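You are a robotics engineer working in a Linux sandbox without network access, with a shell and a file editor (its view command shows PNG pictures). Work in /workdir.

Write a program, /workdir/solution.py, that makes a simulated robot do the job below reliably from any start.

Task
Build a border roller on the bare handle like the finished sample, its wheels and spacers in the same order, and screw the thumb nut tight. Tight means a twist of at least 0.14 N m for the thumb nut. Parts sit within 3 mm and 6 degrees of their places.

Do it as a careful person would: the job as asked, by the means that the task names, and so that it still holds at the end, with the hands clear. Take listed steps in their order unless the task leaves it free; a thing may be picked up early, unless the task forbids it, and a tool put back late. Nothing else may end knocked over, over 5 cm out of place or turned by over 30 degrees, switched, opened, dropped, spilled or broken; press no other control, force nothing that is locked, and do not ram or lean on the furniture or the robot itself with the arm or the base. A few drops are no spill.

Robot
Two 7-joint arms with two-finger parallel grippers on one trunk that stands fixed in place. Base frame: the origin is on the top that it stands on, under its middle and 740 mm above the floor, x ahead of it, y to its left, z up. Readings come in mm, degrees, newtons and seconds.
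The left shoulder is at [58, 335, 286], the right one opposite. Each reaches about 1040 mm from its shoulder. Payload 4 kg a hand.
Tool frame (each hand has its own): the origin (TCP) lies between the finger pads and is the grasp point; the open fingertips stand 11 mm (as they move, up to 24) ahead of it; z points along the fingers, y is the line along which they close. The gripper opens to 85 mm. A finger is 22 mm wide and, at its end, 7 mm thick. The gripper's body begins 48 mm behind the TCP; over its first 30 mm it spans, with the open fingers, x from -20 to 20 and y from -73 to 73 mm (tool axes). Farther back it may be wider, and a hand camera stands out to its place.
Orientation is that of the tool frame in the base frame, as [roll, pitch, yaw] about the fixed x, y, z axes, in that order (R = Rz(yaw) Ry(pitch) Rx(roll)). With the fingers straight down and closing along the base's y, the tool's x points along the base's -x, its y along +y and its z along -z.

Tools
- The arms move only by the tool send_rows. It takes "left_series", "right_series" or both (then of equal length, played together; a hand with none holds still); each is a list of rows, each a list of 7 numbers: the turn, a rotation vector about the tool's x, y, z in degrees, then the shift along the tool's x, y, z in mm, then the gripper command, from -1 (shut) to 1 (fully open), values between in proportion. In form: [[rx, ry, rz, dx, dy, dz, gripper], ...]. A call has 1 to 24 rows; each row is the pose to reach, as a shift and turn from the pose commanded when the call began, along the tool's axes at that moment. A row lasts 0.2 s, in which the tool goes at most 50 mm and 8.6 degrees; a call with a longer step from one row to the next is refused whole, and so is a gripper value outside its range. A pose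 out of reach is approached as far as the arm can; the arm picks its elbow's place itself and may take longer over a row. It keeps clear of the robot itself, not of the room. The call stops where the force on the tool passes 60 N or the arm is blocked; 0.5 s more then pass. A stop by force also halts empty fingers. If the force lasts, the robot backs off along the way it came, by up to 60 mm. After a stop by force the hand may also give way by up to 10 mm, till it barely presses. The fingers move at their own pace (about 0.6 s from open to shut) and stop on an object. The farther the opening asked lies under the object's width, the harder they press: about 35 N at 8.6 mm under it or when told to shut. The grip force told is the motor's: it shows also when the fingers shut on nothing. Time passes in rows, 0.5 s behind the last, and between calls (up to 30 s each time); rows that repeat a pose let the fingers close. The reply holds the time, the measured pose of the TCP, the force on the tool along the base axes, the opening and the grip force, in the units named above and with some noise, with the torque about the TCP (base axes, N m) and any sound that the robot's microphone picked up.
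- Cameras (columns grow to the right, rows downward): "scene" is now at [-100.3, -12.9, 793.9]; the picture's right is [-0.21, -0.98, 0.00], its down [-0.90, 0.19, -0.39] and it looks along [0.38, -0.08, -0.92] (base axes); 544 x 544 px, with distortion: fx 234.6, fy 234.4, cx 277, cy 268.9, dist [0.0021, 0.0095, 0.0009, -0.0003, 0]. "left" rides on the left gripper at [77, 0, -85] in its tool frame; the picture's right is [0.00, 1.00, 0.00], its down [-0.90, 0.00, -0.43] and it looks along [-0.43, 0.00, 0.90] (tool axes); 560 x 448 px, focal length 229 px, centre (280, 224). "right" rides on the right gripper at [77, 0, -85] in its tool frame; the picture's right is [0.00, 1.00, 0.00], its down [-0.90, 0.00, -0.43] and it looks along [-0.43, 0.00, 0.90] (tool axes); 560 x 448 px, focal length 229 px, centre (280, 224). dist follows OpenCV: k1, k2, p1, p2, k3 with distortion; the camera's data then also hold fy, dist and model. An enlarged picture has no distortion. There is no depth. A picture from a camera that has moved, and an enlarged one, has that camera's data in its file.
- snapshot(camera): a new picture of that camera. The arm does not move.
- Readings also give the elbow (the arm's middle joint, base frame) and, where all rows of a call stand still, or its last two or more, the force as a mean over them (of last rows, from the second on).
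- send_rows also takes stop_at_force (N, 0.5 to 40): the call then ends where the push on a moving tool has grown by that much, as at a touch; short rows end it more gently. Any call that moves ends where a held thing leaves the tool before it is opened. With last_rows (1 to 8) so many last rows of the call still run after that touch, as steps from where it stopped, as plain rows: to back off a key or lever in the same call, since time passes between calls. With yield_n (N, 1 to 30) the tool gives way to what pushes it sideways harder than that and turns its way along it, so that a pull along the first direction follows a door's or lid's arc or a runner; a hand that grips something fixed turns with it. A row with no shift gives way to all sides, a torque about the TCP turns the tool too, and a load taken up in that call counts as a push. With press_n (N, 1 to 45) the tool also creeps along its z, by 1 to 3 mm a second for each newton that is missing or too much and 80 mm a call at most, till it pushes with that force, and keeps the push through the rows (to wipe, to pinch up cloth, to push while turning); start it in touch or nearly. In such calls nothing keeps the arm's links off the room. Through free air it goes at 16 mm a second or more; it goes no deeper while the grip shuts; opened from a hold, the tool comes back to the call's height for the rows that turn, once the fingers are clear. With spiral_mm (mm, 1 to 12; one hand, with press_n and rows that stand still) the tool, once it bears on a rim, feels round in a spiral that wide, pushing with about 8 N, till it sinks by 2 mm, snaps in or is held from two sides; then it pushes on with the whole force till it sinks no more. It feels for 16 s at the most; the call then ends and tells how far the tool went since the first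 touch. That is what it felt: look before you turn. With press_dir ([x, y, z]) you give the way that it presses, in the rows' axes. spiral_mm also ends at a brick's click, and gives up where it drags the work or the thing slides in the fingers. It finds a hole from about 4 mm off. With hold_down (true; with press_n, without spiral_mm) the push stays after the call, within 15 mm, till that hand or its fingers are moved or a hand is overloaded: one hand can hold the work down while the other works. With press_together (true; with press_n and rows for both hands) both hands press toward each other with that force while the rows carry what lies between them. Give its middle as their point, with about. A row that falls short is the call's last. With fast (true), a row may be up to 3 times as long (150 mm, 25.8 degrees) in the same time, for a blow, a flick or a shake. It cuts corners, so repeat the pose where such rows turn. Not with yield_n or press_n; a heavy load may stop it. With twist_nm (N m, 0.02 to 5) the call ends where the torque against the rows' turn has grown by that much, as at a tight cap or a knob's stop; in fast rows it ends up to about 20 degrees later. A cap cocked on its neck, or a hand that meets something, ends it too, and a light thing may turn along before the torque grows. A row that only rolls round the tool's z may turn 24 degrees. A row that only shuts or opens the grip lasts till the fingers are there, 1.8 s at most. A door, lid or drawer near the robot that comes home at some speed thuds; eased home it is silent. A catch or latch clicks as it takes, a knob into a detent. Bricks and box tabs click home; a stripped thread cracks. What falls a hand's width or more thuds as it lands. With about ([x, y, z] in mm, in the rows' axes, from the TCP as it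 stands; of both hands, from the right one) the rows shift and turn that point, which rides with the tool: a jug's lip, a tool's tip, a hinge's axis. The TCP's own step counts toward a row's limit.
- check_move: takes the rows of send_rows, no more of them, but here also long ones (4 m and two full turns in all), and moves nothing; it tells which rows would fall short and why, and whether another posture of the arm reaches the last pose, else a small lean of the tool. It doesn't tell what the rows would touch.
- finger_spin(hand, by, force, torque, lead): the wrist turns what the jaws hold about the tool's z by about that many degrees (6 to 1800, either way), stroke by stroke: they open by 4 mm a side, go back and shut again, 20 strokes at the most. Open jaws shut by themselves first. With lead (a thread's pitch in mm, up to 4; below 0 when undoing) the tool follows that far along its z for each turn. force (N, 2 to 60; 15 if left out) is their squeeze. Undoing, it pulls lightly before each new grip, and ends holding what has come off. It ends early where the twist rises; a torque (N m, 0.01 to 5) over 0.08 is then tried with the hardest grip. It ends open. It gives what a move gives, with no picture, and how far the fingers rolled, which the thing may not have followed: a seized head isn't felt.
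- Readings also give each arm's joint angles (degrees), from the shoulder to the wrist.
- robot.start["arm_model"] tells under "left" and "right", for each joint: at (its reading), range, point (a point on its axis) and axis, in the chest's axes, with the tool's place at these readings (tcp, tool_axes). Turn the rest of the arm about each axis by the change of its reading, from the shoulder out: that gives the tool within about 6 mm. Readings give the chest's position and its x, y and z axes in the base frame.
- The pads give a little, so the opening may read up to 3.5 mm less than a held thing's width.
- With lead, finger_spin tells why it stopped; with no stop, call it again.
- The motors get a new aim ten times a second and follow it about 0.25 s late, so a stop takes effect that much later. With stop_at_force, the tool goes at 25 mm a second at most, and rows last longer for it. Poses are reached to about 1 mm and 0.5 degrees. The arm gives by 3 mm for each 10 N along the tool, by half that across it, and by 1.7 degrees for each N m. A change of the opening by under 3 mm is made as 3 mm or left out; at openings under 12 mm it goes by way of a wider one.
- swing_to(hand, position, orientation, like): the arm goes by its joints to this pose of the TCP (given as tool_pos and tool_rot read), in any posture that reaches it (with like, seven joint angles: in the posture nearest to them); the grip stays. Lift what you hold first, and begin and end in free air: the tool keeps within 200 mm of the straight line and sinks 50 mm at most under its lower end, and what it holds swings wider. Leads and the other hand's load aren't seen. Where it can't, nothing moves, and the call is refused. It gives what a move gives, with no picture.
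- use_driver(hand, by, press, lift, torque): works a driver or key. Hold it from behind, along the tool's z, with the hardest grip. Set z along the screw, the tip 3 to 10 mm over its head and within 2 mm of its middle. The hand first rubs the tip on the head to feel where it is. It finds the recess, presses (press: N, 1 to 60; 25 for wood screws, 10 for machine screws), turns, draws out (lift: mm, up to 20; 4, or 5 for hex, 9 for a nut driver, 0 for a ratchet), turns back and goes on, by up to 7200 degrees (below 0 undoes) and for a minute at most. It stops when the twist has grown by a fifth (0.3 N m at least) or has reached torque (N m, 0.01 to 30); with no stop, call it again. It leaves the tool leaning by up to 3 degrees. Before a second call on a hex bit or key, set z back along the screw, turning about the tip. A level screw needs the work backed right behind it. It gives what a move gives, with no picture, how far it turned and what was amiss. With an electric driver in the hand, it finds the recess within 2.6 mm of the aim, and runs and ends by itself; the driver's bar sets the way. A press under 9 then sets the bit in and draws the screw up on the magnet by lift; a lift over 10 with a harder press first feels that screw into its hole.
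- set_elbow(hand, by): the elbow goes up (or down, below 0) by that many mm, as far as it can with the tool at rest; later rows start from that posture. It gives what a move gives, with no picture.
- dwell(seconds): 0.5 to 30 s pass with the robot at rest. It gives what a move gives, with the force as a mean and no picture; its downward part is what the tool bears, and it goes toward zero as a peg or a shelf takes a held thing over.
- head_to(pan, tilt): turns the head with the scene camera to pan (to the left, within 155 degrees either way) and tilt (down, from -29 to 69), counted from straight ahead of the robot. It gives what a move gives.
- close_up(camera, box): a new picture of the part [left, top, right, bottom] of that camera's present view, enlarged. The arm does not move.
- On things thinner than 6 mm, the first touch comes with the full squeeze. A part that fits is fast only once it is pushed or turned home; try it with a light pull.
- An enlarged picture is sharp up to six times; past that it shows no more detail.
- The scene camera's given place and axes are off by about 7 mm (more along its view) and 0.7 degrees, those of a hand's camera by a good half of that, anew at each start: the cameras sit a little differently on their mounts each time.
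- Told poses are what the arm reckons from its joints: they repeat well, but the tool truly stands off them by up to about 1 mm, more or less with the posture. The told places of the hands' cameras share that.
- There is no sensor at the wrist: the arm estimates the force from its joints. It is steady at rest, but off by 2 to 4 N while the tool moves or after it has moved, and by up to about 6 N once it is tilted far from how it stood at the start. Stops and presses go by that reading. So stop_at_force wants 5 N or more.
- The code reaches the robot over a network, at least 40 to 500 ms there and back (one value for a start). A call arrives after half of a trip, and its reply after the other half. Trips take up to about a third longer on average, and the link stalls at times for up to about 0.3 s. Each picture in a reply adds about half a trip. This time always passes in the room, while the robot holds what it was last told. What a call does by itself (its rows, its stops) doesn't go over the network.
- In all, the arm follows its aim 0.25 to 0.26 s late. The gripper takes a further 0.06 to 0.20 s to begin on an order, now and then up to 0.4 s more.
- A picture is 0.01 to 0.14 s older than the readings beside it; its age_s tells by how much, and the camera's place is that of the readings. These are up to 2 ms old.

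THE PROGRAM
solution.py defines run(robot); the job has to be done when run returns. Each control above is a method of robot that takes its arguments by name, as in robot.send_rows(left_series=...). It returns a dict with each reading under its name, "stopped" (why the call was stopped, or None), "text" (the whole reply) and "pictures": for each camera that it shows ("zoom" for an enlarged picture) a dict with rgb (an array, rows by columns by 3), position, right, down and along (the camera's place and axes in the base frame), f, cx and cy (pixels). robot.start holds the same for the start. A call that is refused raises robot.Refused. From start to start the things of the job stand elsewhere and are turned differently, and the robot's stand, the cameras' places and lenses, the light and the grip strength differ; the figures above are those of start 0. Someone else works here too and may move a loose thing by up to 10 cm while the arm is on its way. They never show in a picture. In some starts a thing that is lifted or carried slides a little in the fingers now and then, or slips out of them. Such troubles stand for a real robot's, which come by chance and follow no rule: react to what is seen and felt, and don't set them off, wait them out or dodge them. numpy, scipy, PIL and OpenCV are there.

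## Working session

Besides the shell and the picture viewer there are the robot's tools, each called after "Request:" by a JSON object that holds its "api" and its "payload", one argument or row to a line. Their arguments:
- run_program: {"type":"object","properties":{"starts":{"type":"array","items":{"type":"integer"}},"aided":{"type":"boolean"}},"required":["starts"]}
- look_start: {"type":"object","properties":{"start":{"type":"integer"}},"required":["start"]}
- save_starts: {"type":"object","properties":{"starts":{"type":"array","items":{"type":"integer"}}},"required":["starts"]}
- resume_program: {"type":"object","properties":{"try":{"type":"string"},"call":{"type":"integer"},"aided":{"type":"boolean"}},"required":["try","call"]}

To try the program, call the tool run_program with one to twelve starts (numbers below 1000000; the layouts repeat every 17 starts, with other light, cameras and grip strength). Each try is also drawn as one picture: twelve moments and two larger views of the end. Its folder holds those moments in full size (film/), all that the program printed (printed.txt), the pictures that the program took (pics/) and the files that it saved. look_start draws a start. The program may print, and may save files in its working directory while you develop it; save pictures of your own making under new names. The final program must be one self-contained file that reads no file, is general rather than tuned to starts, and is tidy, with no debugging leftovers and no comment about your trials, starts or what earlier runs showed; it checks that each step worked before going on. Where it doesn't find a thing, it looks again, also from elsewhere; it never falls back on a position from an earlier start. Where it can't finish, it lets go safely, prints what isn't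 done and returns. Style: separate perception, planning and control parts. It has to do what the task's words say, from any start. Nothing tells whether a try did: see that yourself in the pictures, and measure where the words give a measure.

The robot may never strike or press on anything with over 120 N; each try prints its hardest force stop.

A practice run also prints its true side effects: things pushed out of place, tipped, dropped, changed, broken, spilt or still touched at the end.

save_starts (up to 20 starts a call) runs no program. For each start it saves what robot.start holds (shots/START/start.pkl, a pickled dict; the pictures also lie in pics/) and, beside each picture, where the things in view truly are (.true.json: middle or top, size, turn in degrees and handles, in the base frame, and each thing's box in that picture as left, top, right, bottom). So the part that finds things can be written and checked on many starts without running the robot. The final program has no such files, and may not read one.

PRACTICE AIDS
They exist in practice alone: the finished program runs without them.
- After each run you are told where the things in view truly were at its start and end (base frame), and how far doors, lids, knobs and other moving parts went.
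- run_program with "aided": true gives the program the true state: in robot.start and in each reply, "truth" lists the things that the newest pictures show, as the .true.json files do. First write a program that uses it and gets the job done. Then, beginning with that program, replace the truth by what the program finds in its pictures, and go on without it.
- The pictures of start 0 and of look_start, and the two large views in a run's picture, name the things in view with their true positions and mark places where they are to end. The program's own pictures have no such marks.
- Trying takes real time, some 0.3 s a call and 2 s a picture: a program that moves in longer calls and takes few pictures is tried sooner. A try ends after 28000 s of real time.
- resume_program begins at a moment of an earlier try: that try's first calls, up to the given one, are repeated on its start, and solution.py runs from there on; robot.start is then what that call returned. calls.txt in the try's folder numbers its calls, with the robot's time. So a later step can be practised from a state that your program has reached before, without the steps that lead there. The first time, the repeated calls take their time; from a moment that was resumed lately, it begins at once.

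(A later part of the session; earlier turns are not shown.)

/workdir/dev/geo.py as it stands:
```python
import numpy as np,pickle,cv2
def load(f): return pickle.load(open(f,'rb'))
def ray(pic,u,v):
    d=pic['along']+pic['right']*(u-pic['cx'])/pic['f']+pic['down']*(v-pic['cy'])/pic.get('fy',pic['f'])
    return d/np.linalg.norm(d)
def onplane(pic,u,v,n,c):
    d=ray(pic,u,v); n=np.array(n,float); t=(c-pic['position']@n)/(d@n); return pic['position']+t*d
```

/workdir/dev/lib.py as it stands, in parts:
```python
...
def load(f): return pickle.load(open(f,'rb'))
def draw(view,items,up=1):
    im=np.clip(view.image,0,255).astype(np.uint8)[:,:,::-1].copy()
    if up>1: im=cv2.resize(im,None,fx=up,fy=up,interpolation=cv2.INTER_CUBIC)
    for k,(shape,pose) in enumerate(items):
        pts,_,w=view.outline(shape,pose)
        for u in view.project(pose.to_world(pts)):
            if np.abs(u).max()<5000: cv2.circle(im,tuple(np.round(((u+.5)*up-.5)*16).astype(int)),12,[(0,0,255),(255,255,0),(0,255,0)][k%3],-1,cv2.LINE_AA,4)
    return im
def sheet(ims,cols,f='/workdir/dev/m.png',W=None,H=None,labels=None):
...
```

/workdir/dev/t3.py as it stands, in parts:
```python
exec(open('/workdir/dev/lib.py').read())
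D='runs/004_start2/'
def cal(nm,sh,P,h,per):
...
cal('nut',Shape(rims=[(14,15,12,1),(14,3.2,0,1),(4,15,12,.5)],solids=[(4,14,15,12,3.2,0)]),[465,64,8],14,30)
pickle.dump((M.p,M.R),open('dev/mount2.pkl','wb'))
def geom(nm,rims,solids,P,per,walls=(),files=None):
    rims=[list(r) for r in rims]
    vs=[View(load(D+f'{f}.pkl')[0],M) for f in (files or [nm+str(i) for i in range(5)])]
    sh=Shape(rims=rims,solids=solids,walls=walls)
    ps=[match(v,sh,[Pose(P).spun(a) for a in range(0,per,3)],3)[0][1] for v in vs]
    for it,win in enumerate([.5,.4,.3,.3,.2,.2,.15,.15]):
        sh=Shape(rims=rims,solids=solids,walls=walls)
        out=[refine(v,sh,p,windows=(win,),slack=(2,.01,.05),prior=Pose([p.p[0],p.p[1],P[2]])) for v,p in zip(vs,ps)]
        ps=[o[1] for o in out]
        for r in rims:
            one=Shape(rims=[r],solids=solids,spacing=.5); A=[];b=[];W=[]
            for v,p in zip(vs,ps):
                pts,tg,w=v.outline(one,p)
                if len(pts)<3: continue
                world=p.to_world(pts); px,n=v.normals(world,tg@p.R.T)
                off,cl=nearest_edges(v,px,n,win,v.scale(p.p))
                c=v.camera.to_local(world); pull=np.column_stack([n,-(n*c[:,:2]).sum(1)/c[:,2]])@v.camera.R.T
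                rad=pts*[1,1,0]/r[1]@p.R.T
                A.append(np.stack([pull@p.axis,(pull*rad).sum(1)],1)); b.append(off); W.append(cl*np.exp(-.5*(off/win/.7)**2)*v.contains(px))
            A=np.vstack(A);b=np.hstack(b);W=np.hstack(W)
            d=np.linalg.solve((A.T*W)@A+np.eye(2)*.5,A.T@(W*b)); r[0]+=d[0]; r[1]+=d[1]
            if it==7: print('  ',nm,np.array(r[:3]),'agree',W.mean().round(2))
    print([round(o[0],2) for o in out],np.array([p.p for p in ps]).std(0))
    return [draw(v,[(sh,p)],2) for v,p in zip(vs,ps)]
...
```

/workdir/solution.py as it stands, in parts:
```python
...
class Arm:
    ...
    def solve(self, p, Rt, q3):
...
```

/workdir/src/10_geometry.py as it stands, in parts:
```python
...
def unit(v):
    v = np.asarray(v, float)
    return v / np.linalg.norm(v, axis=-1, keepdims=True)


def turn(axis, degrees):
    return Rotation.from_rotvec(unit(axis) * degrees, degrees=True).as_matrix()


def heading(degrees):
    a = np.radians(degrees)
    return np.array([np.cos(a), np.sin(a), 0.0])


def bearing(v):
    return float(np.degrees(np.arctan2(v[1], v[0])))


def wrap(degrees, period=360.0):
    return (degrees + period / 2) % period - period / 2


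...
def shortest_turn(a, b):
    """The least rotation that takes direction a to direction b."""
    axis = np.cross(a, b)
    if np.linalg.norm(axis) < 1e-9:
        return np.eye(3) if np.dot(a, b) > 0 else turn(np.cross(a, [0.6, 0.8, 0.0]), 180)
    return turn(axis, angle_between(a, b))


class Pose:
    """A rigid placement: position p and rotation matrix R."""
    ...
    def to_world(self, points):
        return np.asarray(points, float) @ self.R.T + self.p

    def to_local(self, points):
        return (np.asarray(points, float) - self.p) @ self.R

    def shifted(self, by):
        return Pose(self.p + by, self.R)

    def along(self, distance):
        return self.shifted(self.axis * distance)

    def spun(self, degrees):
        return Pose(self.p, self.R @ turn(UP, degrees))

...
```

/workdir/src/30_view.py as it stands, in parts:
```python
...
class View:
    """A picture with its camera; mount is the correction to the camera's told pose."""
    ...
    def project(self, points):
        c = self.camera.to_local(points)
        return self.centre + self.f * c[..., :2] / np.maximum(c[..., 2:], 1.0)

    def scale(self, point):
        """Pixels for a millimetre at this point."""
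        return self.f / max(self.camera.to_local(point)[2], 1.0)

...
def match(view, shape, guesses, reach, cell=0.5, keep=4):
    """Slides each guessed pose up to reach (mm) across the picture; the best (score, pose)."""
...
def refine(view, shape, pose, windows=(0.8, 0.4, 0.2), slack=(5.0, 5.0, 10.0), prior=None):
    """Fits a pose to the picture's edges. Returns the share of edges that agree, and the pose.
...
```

View /workdir/dev/m.png

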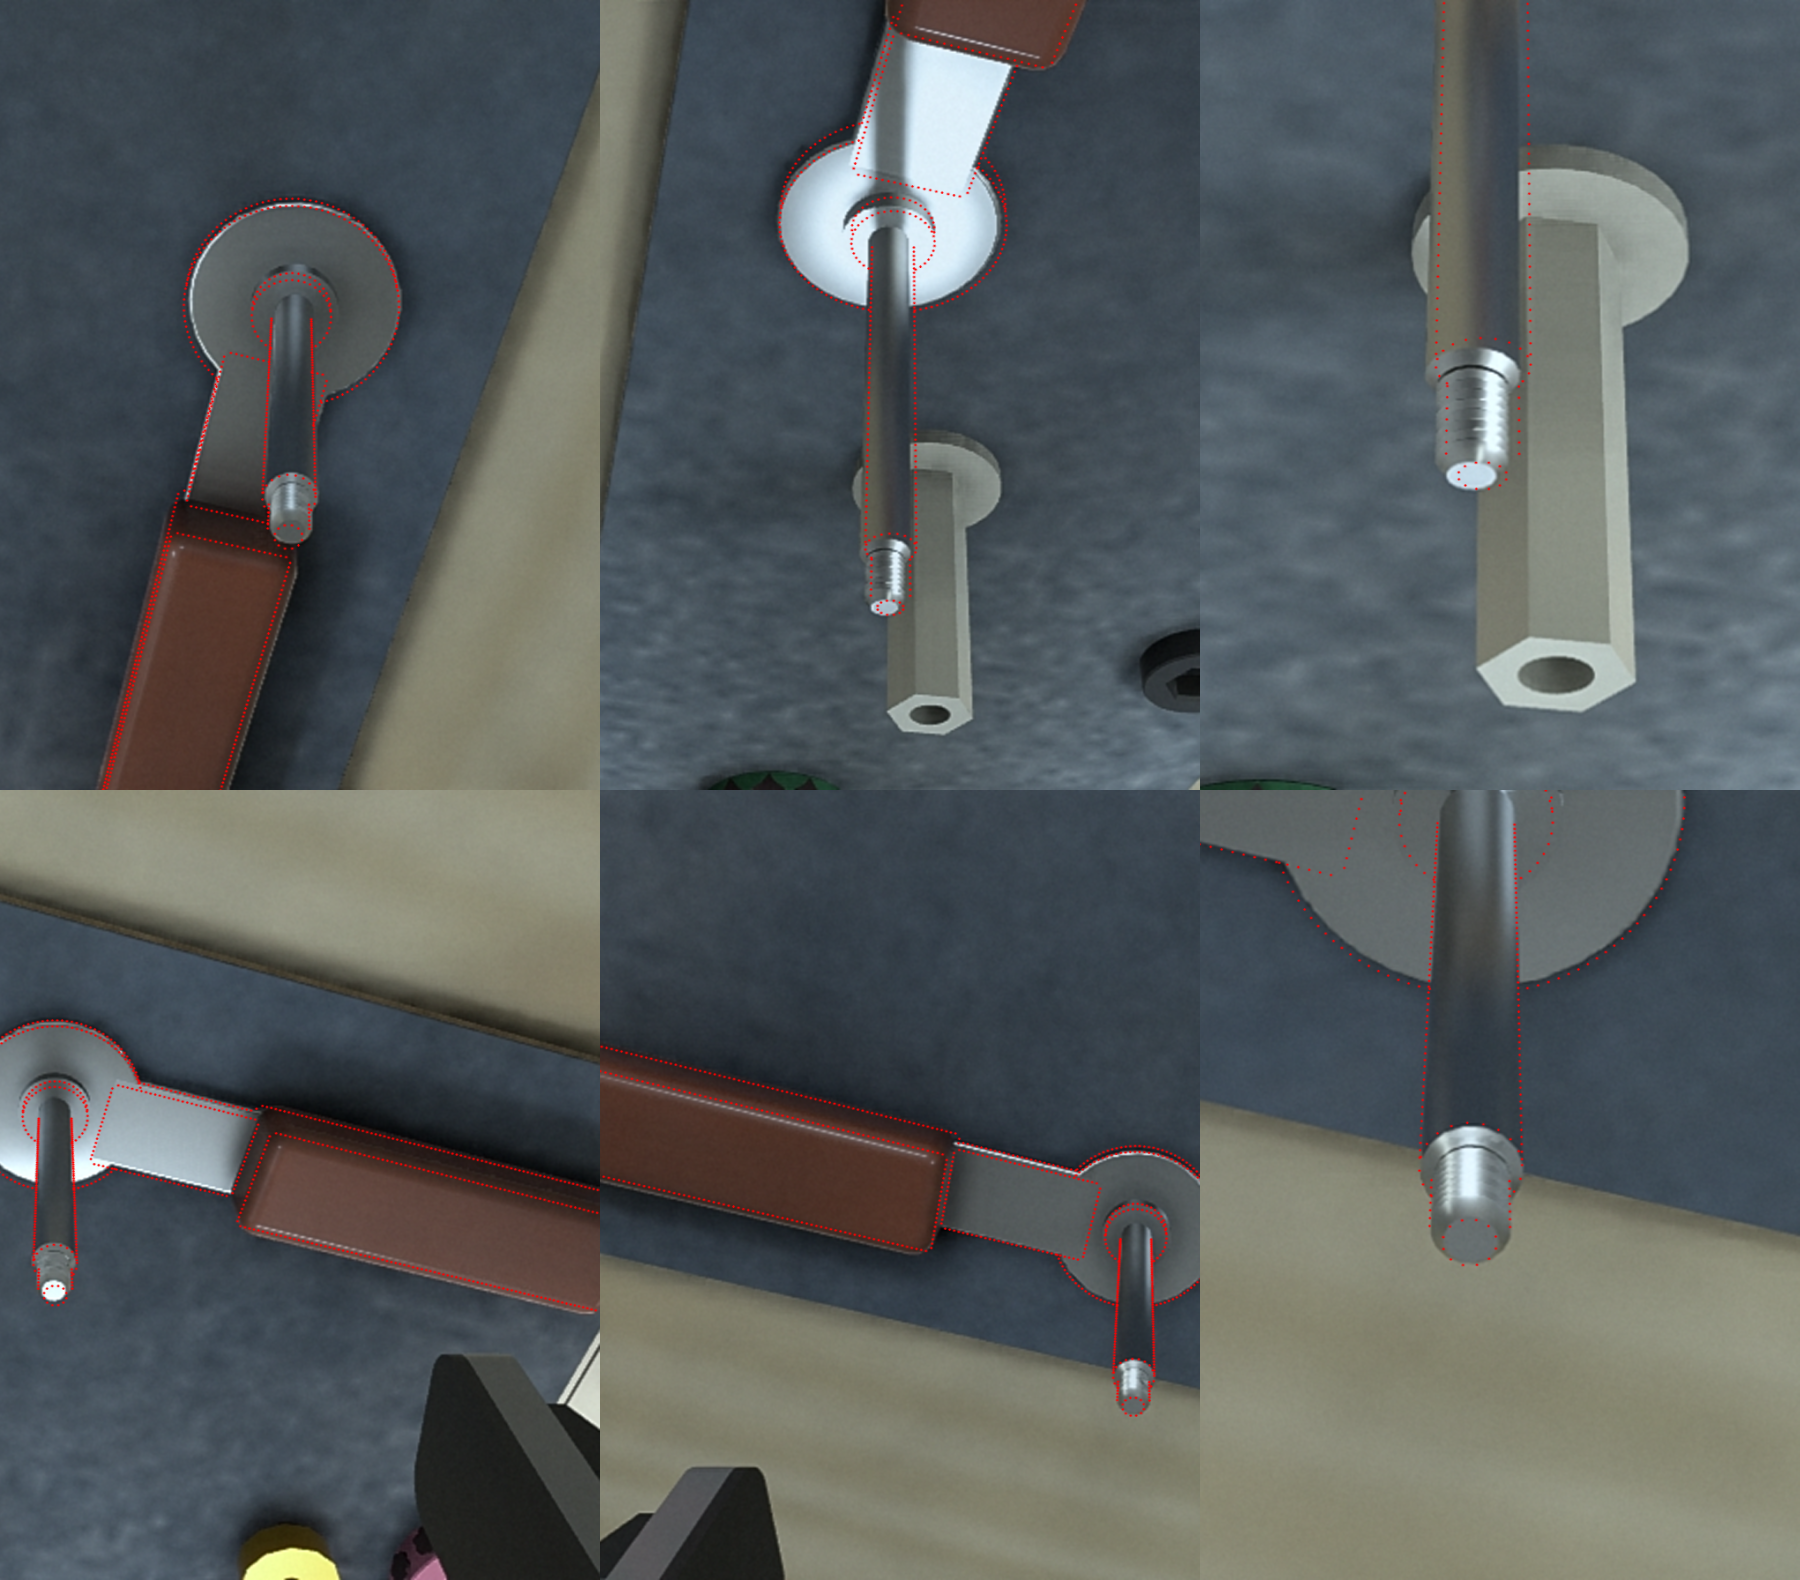

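```bash
cd /workdir; cat > dev/t5.py <<'E'
exec(open('/workdir/dev/lib.py').read())
src=open('dev/t3.py').read()
D='runs/004_start2/'
M=Pose(*load('dev/mount2.pkl'))
exec(src[src.index('def geom'):src.index("a=geom(")])
a=geom('handle',[(4,21.5,0,1),(0.5,22,0,.5),(7,8.5,0,1),(4,8.5,0,.5),(92,2,0,3),(81.5,4,0,2),(82.5,3,0,1)],[(0.3,3.6,21.3,0,0,0),(0,6.6,8.3,0,0,0),(0,81,3.9,0,0,0),(0,91,2.9,0,0,0)],[296.7,77.7,7.5],3,walls=[(9,81,4,0,1),(83,91,3,0,1)],files=[f'{n}{i}' for n in('handle','tip') for i in range(5)])
ims=[a[1][150:750,380:740],a[2][150:750,380:740],a[4][100:700,380:740],a[7][:600,380:740],a[9][:600,380:740]]
# sample
for f in ['sampleA','sampleB']:
    v=View(load(f'runs/002_start0/{f}.pkl')[0])
    c=match(v,NUT,[Pose([409,185,91]).spun(x) for x in range(0,30,5)],10); s,p=refine(v,NUT,c[0][1],slack=(5,5,.3)); print(s,p.p,p.axis)
    items=[(NUT,p)]
    for sh,z in [(COLLAR,-10),(WHEEL,-24),(WHEEL,-47),(WHEEL,-70)]:
        v.blockers=[i for i in items]
        best=max(((refine(v,sh,p.along(z+dz),windows=(.3,),slack=(.05,.5,.05))+(dz,)) for dz in np.arange(-3,3.1,.5)),key=lambda t:t[0])
        print(z,best[0],p.to_local(best[1].p)+[0,0,83]); items.append((sh,best[1]))
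    v.blockers=[]
    ims.append(draw(v,items,2)[100:800:1,330:850])
sheet(ims,4,W=420,H=600)
E
python3 dev/t5.py
```

```text
   handle [ 3.68 21.68  0.  ] agree 0.33
   handle [ 1.05 22.1   0.  ] agree 0.18
   handle [8.19 8.93 0.  ] agree 0.27
   handle [4.3 8.9 0. ] agree 0.21
   handle [91.86  2.03  0.  ] agree 0.68
   handle [81.79  3.97  0.  ] agree 0.67
   handle [82.85  3.02  0.  ] agree 0.5
[0.66, 0.61, 0.63, 0.65, 0.63, 0.66, 0.57, 0.5, 0.7, 0.53] [0.35 0.33 0.  ]
0.9053800947171748 [406.49 189.18  88.7 ] [-0. -0.  1.]
-10 0.9033911099239931 [ 0.    0.   73.59]
-24 0.7131125231947404 [ 0.    0.   59.42]
-47 0.603108622063652 [ 0.   -0.   36.61]
-70 0.6582287505564766 [-0.    0.   13.82]
0.8730519465576326 [409.82 188.64  88.5 ] [-0.  0.  1.]
-10 0.9377816770524638 [ 0.   -0.   73.56]
-24 0.7353254760506587 [ 0.   -0.   59.28]
-47 0.6689546635752643 [ 0.   -0.   36.36]
-70 0.7093119060758106 [ 0.   -0.   13.44]
```

View /workdir/dev/m.png

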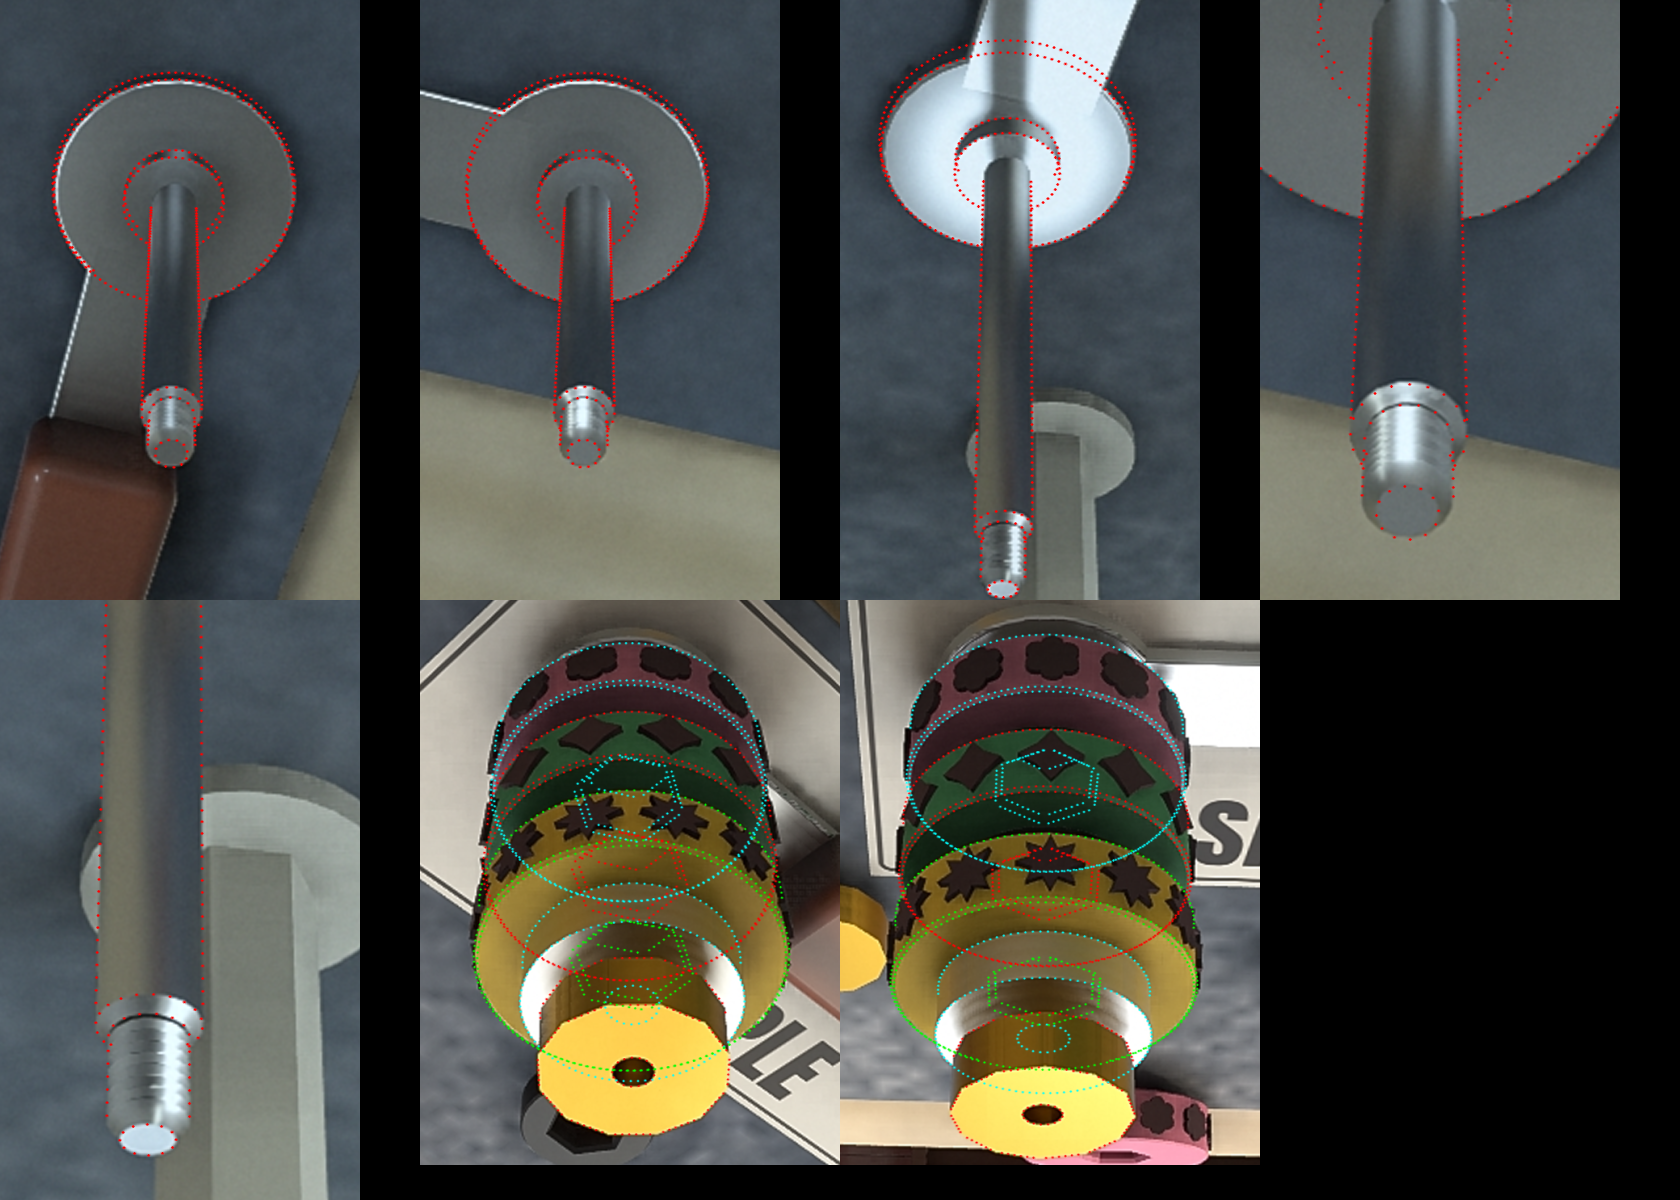

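```bash
cd /workdir; cat > dev/t6.py <<'E'
exec(open('/workdir/dev/lib.py').read())
import geo
D='runs/004_start2/'
p0=load(D+'mast0.pkl')[0]; p1=load(D+'mast1.pkl')[0]
k=560/420
for nm,u,v in [('brk front',164,100),('brk front2',172,87),('brk back',260,117),('pole0',209,110),('pole1',253,333),('base top',207,70),('base L',179,62),('baseR',236,62)]:
    print(nm,geo.onplane(p0,u*k,v*k,[0,1,0],0))
for nm,u,v,x in [('brkL',611-420,88,70),('brkR',647-420,88,70),('poleL',619-420,330,-50),('poleR',639-420,330,-50),('baseL',602-420,60,0),('baseR',657-420,60,0)]:
    print(nm,geo.onplane(p1,u*k,v*k,[1,0,0],x))
p=load('runs/002_start0/core_full.pkl')[0]
for u,v in [(1280-1120,1088-896),(1335-1120,1062-896),(1303-1120,1088-896)]: print(geo.onplane(p,u,v,[0,0,1],105))
E
cd dev; python3 -c "
import os; os.chdir('/workdir'); import sys; sys.path.insert(0,'dev'); exec(open('dev/t6.py').read())"; cd ..; stat -c '%y %n' solution.py runs/004_start2/film.png
```

```text
brk front [ 88.76   0.   108.74]
brk front2 [76.04  0.   84.61]
brk back [-121.24    0.     88.48]
pole0 [  4.24   0.   104.1 ]
pole1 [-82.6    0.   440.79]
base top [ 8.73  0.   33.95]
base L [64.99  0.   39.15]
baseR [-60.5  -0.   -5.7]
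brkL [70.   28.75 97.26]
brkR [ 70.   -23.31  97.21]
poleL [-50.    17.16 426.05]
poleR [-50.   -11.78 426.11]
baseL [ 0.   51.03  1.02]
baseR [  0.   -46.69   0.87]
[ 69.41 -18.66 105.  ]
[ 73.36  24.98 105.  ]
[ 77.6   -4.38 105.  ]
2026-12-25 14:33:00.130447017 +0000 solution.py
1970-01-01 00:00:00.000000000 +0000 runs/004_start2/film.png
```

```bash
cd /workdir; cat > src/40_kinematics.py <<'E'
# ----------------------------------------------------------------------------
# Planning: the robot's shape and reach
# ----------------------------------------------------------------------------

FULL_OPENING = 85.0


def fingertip(opening):
    """How far the fingertips stand ahead of the TCP; they swing forward as they shut."""
    def swing(width):
        return np.sqrt(57.0 ** 2 - (width / 2 - 5.5) ** 2)
    return 11.0 + swing(opening) - swing(FULL_OPENING)


def hand_spheres(opening):
    """Spheres (x, y, z, radius) in the tool frame that cover the hand and the wrist."""
    half, tip = opening / 2, fingertip(opening)
    balls = []
    for side in (-1, 1):
        for x in (-8, 0, 8):
            balls += [(x, side * (half + 3.5), tip - back, 3.5) for back in (3.5, 9)]
            balls += [(x * 0.6, side * (half + 7), tip - back, 7) for back in (15, 25, 35)]
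        for t in np.linspace(0, 1, 4):
            y, z = (1 - t) * (half + 22) + t * 60, (1 - t) * (tip - 53) - t * 78
            balls += [(x, side * y, z, 13) for x in (-6, 6)]
        balls += [(x, side * y, -156, 18) for x in (45, 64) for y in (10, 30)]
    balls += [(0, y, -68, 20) for y in (-20, 0, 20)]
    balls += [(48, 0, -92, 15), (48, 0, -110, 15), (-48, 0, -93, 17), (-48, 0, -110, 17), (58, 0, -115, 12),
              (80, 0, -100, 22)]
    balls += [(0, 0, z, 42) for z in range(-115, -320, -34)]
    return np.array(balls, float)


def tool_facing(direction, yaw):
    """The tool's axes with the fingers along direction and the camera looking toward yaw."""
    level = np.column_stack([-heading(yaw), heading(yaw + 90), -UP])
    return shortest_turn(-UP, unit(direction)) @ level


class Linkage:
    """Forward and inverse kinematics of one arm, for many postures at once."""

    def __init__(self, start, name):
        model = start['arm_model'][name]
        chest = Pose(start['chest position'], np.transpose(start['chest axes']))
        self.rest, self.limits = np.radians(model['at']), np.radians(model['range'])
        self.points = chest.to_world(model['point'])
        self.axes = unit(np.array(model['axis']) @ chest.R.T)
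        self.tool = chest @ Pose(model['tcp'], Rotation.from_matrix(np.transpose(model['tool_axes'])).as_matrix())
        self.shoulder = self.points[1]

    def forward(self, q):
        """Each joint's point and axis, and the tool's position and axes."""
        q = np.atleast_2d(q)
        R, t = np.tile(np.eye(3), (len(q), 1, 1)), np.zeros((len(q), 3))
        points, axes = np.empty((2, len(q), 7, 3))
        for j in range(7):
            points[:, j], axes[:, j] = R @ self.points[j] + t, R @ self.axes[j]
            R = R @ Rotation.from_rotvec((q[:, j:j + 1] - self.rest[j]) * self.axes[j]).as_matrix()
            t = points[:, j] - R @ self.points[j]
        return points, axes, R @ self.tool.p + t, R @ self.tool.R

    def inverse(self, poses, rolls):
        """Elbow-up joint angles for each pose, given the upper arm's roll, and whether they reach it."""
        p, R = np.array([pose.p for pose in poses]), np.array([pose.R for pose in poses])
        wrist = p - R[:, :, 2] * np.linalg.norm(self.tool.p - self.points[5]) - self.shoulder
        q = np.tile(self.rest, (len(p), 1))
        q[:, 0] += self.axes[0, 2] * (np.arctan2(wrist[:, 1], wrist[:, 0])
                                      - np.radians(bearing(self.points[5] - self.shoulder)))
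        _, _, _, first = self.forward(q)
        spin = first.transpose(0, 2, 1) @ R
        q[:, 6] += np.sign(self.axes[6] @ self.tool.axis) * np.arctan2(spin[:, 1, 0] - spin[:, 0, 1],
                                                                       spin[:, 0, 0] + spin[:, 1, 1])
        for _ in range(25):
            q[:, 2] += np.clip(rolls - q[:, 2], -0.2, 0.2)
            points, axes, tcp, tool = self.forward(q)
            miss = np.hstack([(p - tcp) / 300, Rotation.from_matrix(R @ tool.transpose(0, 2, 1)).as_rotvec()])
            J = np.concatenate([np.cross(axes, tcp[:, None] - points) / 300, axes], 2)
            J[:, 2] = 0
            step = (J @ np.linalg.solve(J.transpose(0, 2, 1) @ J + 1e-3 * np.eye(6), miss[..., None]))[..., 0]
            q += step * np.minimum(1, 0.4 / (np.abs(step).max(1, keepdims=True) + 1e-9))
        return wrap(q, 2 * np.pi), np.linalg.norm(miss, axis=1) < 0.005

    def spheres(self, q):
        """Spheres (x, y, z, radius) along the upper arm and the forearm."""
        points = self.forward(q)[0]
        t = np.linspace(0, 1, 7)[:, None]
        links = [points[:, None, a] + t * (points[:, None, b] - points[:, None, a]) for a, b in ((1, 3), (3, 5))]
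        centres = np.concatenate(links, 1)
        return np.concatenate([centres, np.full(centres.shape[:2] + (1,), 55.0)], 2)

    def postures(self, poses, roll=None):
        """The best joint angles (degrees) for each pose, and their cost: infinite where there are none.

        Good postures keep the joints off their ends and the elbow ahead of the shoulder, clear of the trunk.
        """
        rolls = np.radians([-60, -45, -30, -10, 15] if roll is None else [roll])
        q, reached = self.inverse([pose for pose in poses for _ in rolls], np.tile(rolls, len(poses)))
        spare = np.degrees(np.minimum(q - self.limits[:, 0], self.limits[:, 1] - q))
        balls = self.spheres(q)
        trunk = (TRUNK.distance(balls[..., :3]) - balls[..., 3]).min(1)
        elbow = balls[:, 6, :3] - self.shoulder
        outward = np.sign(self.shoulder[1]) * elbow[:, 1]
        cost = (np.maximum(0, 1 - spare / [25, 25, 25, 25, 25, 25, 50]) ** 2).sum(1) * 4
        cost += np.maximum(0, 1 - trunk / 110) ** 2 * 4 + (np.degrees(q[:, 2]) / 45 + 1) ** 2 * 0.2
        cost += np.maximum(0, outward - elbow[:, 0]) / 50
        cost[~reached | (spare.min(1) < 5) | (spare[:, 6] < 15) | (trunk < 30) | (outward - elbow[:, 0] > 90)] = np.inf
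        cost = cost.reshape(len(poses), len(rolls))
        best = cost.argmin(1)
        return np.degrees(q.reshape(len(poses), len(rolls), 7)[np.arange(len(poses)), best]), cost.min(1)


class Obstacles:
    """Boxes and cylinders that a hand has to keep clear of."""

    def __init__(self, boxes=(), drums=()):
        self.boxes, self.drums = list(boxes), list(drums)

    def __add__(self, other):
        return Obstacles(self.boxes + other.boxes, self.drums + other.drums)

    def distance(self, points):
        """Each point's distance from the nearest obstacle; negative inside one."""
        gaps = []
        for pose, low, high in self.boxes:
            local = pose.to_local(points)
            gaps.append(np.maximum(low - local, local - high))
        for pose, radius, height in self.drums:
            local = pose.to_local(points)
            gaps.append(np.stack([np.hypot(local[..., 0], local[..., 1]) - radius,
                                  np.maximum(-local[..., 2], local[..., 2] - height)], -1))
        nearest = np.full(np.shape(points)[:-1], 1000.0)
        for gap in gaps:
            nearest = np.minimum(nearest, np.linalg.norm(np.maximum(gap, 0), axis=-1) + np.minimum(gap.max(-1), 0))
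        return nearest

    def clearance(self, poses, balls):
        """For each tool pose, how far the tool's spheres stay from the obstacles."""
        centres = np.array([pose.to_world(balls[:, :3]) for pose in poses])
        return (self.distance(centres) - balls[:, 3]).min(1)


TRUNK = Obstacles(boxes=[(Pose(), (-122, -27, 45), (78, 27, 112))],
                  drums=[(Pose(), 51, 60), (Pose((4, 0, 104), turn((0, 1, 0), -14.5)), 18, 700)])


E
cat > src/50_control.py <<'E'
# ----------------------------------------------------------------------------
# Control
# ----------------------------------------------------------------------------

SWING_HEIGHT = 190.0    # a swing may sink by 50 mm; from here it still clears the work
CARRY_HEIGHT = 125.0    # the lowest point of a hand or its load, over an upright axle


class Trouble(Exception):
    """A step did not work out."""


class Rig:
    """The robot, and its latest readings."""

    def __init__(self, robot):
        self.robot, self.readings = robot, robot.start

    def call(self, control, **arguments):
        try:
            reply = getattr(self.robot, control)(**arguments)
        except self.robot.Refused as refusal:
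            raise Trouble(f'{control} was refused: {refusal}') from None
        if 'left_tool_pos' in reply:
            self.readings = reply
        return reply

    def close_up(self, lens, point, half, mount=Pose()):
        """An enlarged picture that reaches half (mm) round the point; lens is the camera's whole view."""
        camera, view = lens
        reach = max(half * view.scale(point) / view.size[1], 1 / 13) * view.size
        reach = np.minimum(reach, view.size / 2)
        middle = np.clip(view.project(point) + 0.5, reach, view.size - reach)
        box = [int(round(x)) for x in (*(middle - reach), *(middle + reach))]
        return View(self.call('close_up', camera=camera, box=box)['pictures']['zoom'], mount)


class Hand:
    """One arm with its gripper and its camera."""

    def __init__(self, rig, name):
        self.rig, self.name = rig, name
        self.linkage = Linkage(rig.robot.start, name)
        self.opening = FULL_OPENING
        self.mount = Pose()
        self._picture = rig.robot.start['pictures'][name]
        self.eye = self.pose.inverse() @ View(self._picture).told

    def _read(self, what):
        return self.rig.readings[f'{self.name}_{what}']

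    @property
    def pose(self):
        return Pose(self._read('tool_pos'), Rotation.from_euler('xyz', self._read('tool_rot'), degrees=True).as_matrix())

    @property
    def joints(self):
        return np.array(self._read('joint angles'), float)

    @property
    def width(self):
        return float(self._read('grip_width'))

    @property
    def force(self):
        return np.array(self._read('contact_force'), float)

    def _rows(self, origin, poses):
        rows = []
        for pose in poses:
            step = origin.inverse() @ pose
            rows.append([*Rotation.from_matrix(step.R).as_rotvec(degrees=True), *step.p, 2 * self.opening / FULL_OPENING - 1])
        return {f'{self.name}_series': np.array(rows).tolist()}

    def move(self, *waypoints, step=45.0, **options):
        """Goes straight through the waypoints; returns why it stopped early, or None."""
        path = [self.pose]
        for goal in waypoints:
            start = path[-1]
            rotation = Rotation.from_matrix(goal.R @ start.R.T).as_rotvec()
            count = int(np.ceil(max(np.linalg.norm(goal.p - start.p) / step, np.degrees(np.linalg.norm(rotation)) / 8, 1)))
            path += [Pose(start.p + t * (goal.p - start.p), Rotation.from_rotvec(t * rotation).as_matrix() @ start.R)
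                     for t in np.arange(1, count + 1) / count]
        for first in range(0, len(path) - 1, 24):
            reply = self.rig.call('send_rows', **self._rows(path[first], path[first + 1:first + 25]), **options)
            if reply['stopped']:
                return reply['stopped']
        return None

    def go(self, *waypoints, step=45.0, within=4.0):
        """Moves through free air, and makes sure that the hand got there."""
        stopped = self.move(*waypoints, step=step)
        if stopped:
            raise Trouble(f'the {self.name} hand {stopped}')
        for _ in range(3):
            if self.miss(waypoints[-1]) <= within:
                return
            self.move(waypoints[-1], step=step)
        if self.miss(waypoints[-1]) > max(within, 1.0):
            raise Trouble(f'the {self.name} hand fell short of its goal')

    def miss(self, goal):
        """How far the hand is from a pose, in mm; a degree counts as one."""
        off = goal.inverse() @ self.pose
        return max(np.linalg.norm(off.p), np.degrees(Rotation.from_matrix(off.R).magnitude()))

    def can_reach(self, *waypoints):
        reply = self.rig.call('check_move', **self._rows(self.pose, waypoints))
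        return not any('fall short' in key for key in reply)

    def grip(self, opening):
        self.opening = float(np.clip(opening, 0, FULL_OPENING))
        self.rig.call('send_rows', **self._rows(Pose(), [Pose()] * 3))

    def swing(self, goal, joints):
        self.rig.call('swing_to', hand=self.name, position=goal.p.tolist(), like=np.asarray(joints).tolist(),
                      orientation=Rotation.from_matrix(goal.R).as_euler('xyz', degrees=True).tolist())

    def glide_path(self, goal, height):
        """Waypoints up to a height, over to the goal and down, with the wrist turning the way that it can."""
        joints, cost = self.linkage.postures([goal], roll=self.joints[2])
        if not np.isfinite(cost[0]):
            return None
        here = self.pose
        ends = [np.append(pose.p[:2], max(pose.p[2], height)) for pose in (here, goal)]
        count = 1 + int(abs(joints[0, 6] - self.joints[6]) // 100)
        t = np.arange(1, count)[:, None] / count
        turns = self.linkage.forward(np.radians(self.joints + t * (joints[0] - self.joints)))[3] if count > 1 else []
        path = [Pose(ends[0], here.R)] if ends[0][2] > here.p[2] + 1 else []
        path += [Pose(ends[0] + s * (ends[1] - ends[0]), R) for s, R in zip(t[:, 0], turns)]
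        return path + [Pose(ends[1], goal.R)] + ([goal] if ends[1][2] > goal.p[2] + 1 else [])

    def travel(self, goal, hang=25.0, within=4.0):
        """Takes the hand to a pose over the things on the table; its load hangs that far under the TCP."""
        height = CARRY_HEIGHT + hang
        path = self.glide_path(goal, height) if -72 < self.joints[2] < -20 else None
        if path is None or not self.can_reach(*path):
            height += SWING_HEIGHT - CARRY_HEIGHT - 25
            above = Pose(np.append(goal.p[:2], max(goal.p[2], height)), goal.R)
            joints, cost = self.linkage.postures([goal])
            if not np.isfinite(cost[0]):
                raise Trouble(f'the {self.name} hand cannot reach {np.round(goal.p)}')
            self.rise(height)
            self.swing(above, joints[0])
            path = [goal]
        self.go(*path, within=within)

    def rise(self, height):
        if self.pose.p[2] < height - 2:
            self.move(self.pose.shifted((height - self.pose.p[2]) * UP))

    def lens(self):
        """The camera's whole view from where the hand is now, for aiming."""
        view = View(self._picture)
        view.camera = self.pose @ self.eye @ self.mount
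        return self.name, view

    def look(self, point, half):
        return self.rig.close_up(self.lens(), point, half, self.mount)


E
cat > dev/dbg.py <<'E'

import pickle as _pk, time as _tm
def _pack(pic):
    d=dict(pic); d['rgb']=cv2.imencode('.png',np.ascontiguousarray(pic['rgb'][:,:,::-1]))[1]; return d
_LOG=open('log.txt','w')
def log(*a):
    print(*[np.round(x,2) if isinstance(x,(np.ndarray,float)) else x for x in a],file=_LOG,flush=True)
_call=Rig.call
_N=[0]
def _dcall(self,control,**k):
    _N[0]+=1
    try: r=_call(self,control,**k)
    except Trouble as e:
        log('#',_N[0],control,'REFUSED',e); raise
    h=k.get('hand') or ('right' if 'right_series' in k else 'left')
    if control=='close_up':
        _pk.dump((_pack(r['pictures']['zoom']),{a:b for a,b in self.readings.items() if a not in('pictures','text','arm_model')},r.get('truth'),getattr(self,'tag','')),open('z%04d.pkl'%_N[0],'wb'))
        log('#',_N[0],'close_up',k['camera'],getattr(self,'tag',''))
    elif control=='check_move':
        if 'short' in r['text']: log('#',_N[0],r['text'])
    elif h+'_tool_pos' in r:
        extra=[l for l in r['text'].split('\n') if not l.startswith(('left_','right_','chest','head pan','time_s','left joints','right joints'))]
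        log('#',_N[0],r['time_s'],control,h,{a:b for a,b in k.items() if not a.endswith('series') and a not in('hand','position','orientation','like')} or '',r[h+'_tool_pos'],r[h+'_tool_rot'],'F',r[h+'_contact_force'],'T',r[h+'_torque'],'w',r[h+'_grip_width'],r[h+'_grasp_force'],'q',[round(x) for x in r[h+'_joint angles']],' | '.join(extra))
    return r
Rig.call=_dcall
E
cat >> dev/lib.py <<'E'
def loadz(f):
    pic,rd,truth,tag=load(f); pic=dict(pic); pic['rgb']=cv2.imdecode(pic['rgb'],1)[:,:,::-1]; return pic,rd,truth,tag
E
cat > dev/x_survey.py <<'E'
def run(robot):
    rig=Rig(robot); L,R=Hand(rig,'left'),Hand(rig,'right')
    _pk.dump(robot.start['truth'],open('truth.pkl','wb'))
    B=[t for t in robot.start['truth'] if t['name']=='roller parts board'][0]
    board=Pose([*B['centre'][:2],0]).spun(B['yaw'])
    R.travel(Pose([380,-470,300],tool_facing(-UP,-60)))
    rig.tag='survey'
    for u in [300,100,-100,-300]:
        c=board.to_world([u,0,0])
        L.travel(Pose(c+heading(B['yaw'])*35+UP*300,tool_facing(-UP,B['yaw'])))
        for v in (-95,95):
            L.look(board.to_world([u,v,10]),125)
E
cat > dev/mk.sh <<'E'
#!/bin/bash
# mk.sh [extra files]: solution.py = sources + extras
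cd /workdir; cat src/*.py "$@" > solution.py; python3 -c "import ast;ast.parse(open('solution.py').read())"
E
chmod +x dev/mk.sh; dev/mk.sh dev/dbg.py dev/x_survey.py
```

```text
(no output)
```

Request:
{"api": "run_program", "payload": {
  "starts": [1],
  "aided": true
}}

```text
start 1: the program ran to its end; ended at 15 s after 18 calls; force stops 0; side effects: none; picture: runs/005_start1/film.png
truly, at the start (base frame, mm): roller handle middle [343.0, 108.0, 54.0], turned -136.0 degrees; roller core middle [174.0, 92.0, 13.0], turned -129.0 degrees; pink pattern wheel middle [621.0, 228.0, 15.0], turned -169.0 degrees; black spacer middle [140.0, 32.0, 5.0], turned 104.0 degrees; green pattern wheel middle [219.0, -195.0, 15.0], turned 129.0 degrees; black spacer middle [553.0, 105.0, 13.0], turned 166.0 degrees; yellow pattern wheel middle [398.0, -64.0, 14.0], turned -117.0 degrees; end collar middle [81.0, -100.0, 13.0], turned 118.0 degrees; thumb nut middle [479.0, 50.0, 15.0], turned 12.0 degrees; sample roller middle [486.0, 267.0, 56.0], turned 45.0 degrees; green t-shirt middle [416.0, 422.0, 23.0], its own corners (two of the hem, then the upper outer ends) [[493.0, 373.0, 2.0], [485.0, 464.0, 15.0], [439.0, 523.0, 11.0], [369.0, 325.0, 1.0]], the middle of its top edge [364.0, 521.0, 14.0], 24% lying open; roller parts board middle [371.0, 67.0, 4.0], turned 45.0 degrees
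truly, at the end (base frame, mm): roller handle middle [343.0, 108.0, 54.0], turned -136.0 degrees; roller core middle [174.0, 92.0, 13.0], turned -129.0 degrees; pink pattern wheel middle [621.0, 228.0, 15.0], turned -169.0 degrees; black spacer middle [140.0, 32.0, 5.0], turned 104.0 degrees; green pattern wheel middle [219.0, -195.0, 15.0], turned 129.0 degrees; black spacer middle [553.0, 105.0, 13.0], turned 166.0 degrees; yellow pattern wheel middle [398.0, -64.0, 14.0], turned -117.0 degrees; end collar middle [81.0, -100.0, 13.0], turned 118.0 degrees; thumb nut middle [479.0, 50.0, 15.0], turned 12.0 degrees; crescent type block middle [-55.0, -127.0, 20.0], turned 49.0 degrees; roller parts board middle [371.0, 67.0, 4.0], turned 45.0 degrees; letter a type block middle [-100.0, -82.0, 20.0], turned 42.0 degrees; letter a type block middle [-102.0, -174.0, 20.0], turned -143.0 degrees; letter m type block middle [-147.0, -129.0, 20.0], turned 48.0 degrees; letter b type block middle [-146.0, -37.0, 20.0], turned 39.0 degrees; type board middle [-146.0, -83.0, 4.0], turned 45.0 degrees
```

```bash
cd /workdir; cut -c1-260 runs/005_start1/log.txt; python3 - <<'E'
exec(open('/workdir/dev/lib.py').read())
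sheet([loadz(f)[0]['rgb'][:,:,::-1] for f in sorted(glob.glob('runs/005_start1/z*.pkl'))],4,W=420,H=336)
E
```

```text
# 2 2.7 send_rows right  [379.3, -470.0, 298.9] [179.7, -0.1, 119.8] F [1.0, 0.4, 1.2] T [-0.1, 0.27, 0.08] w 85.2 0.1 q [-27, 7, -3, 101, 0, 72, 144] 
# 4 5.0 send_rows left  [608.1, 304.0, 300.2] [179.7, -0.1, -134.7] F [0.4, -0.2, 0.3] T [-0.2, 0.11, 0.0] w 85.2 0.0 q [-10, 37, -28, 59, 16, 87, 122] 
# 5 close_up left survey
# 6 close_up left survey
# 8 8.0 send_rows left  [465.7, 162.9, 299.7] [-179.8, 0.4, -135.2] F [0.8, 0.7, 0.6] T [-0.08, 0.21, -0.07] w 85.2 0.1 q [0, 21, -32, 85, 12, 77, 102] 
# 9 close_up left survey
# 10 close_up left survey
# 12 10.8 send_rows left  [324.3, 21.1, 300.7] [-179.9, -0.2, -135.0] F [-0.6, -0.6, 0.3] T [0.11, 0.02, -0.07] w 85.2 0.1 q [21, 18, -38, 90, 11, 76, 75] 
# 13 close_up left survey
# 14 close_up left survey
# 16 13.8 send_rows left  [184.2, -120.7, 300.5] [179.9, 0.0, -134.9] F [-0.4, -0.3, 0.5] T [-0.07, 0.03, 0.02] w 85.2 0.0 q [50, 27, -39, 78, 17, 80, 46] 
# 17 close_up left survey
# 18 close_up left survey
```

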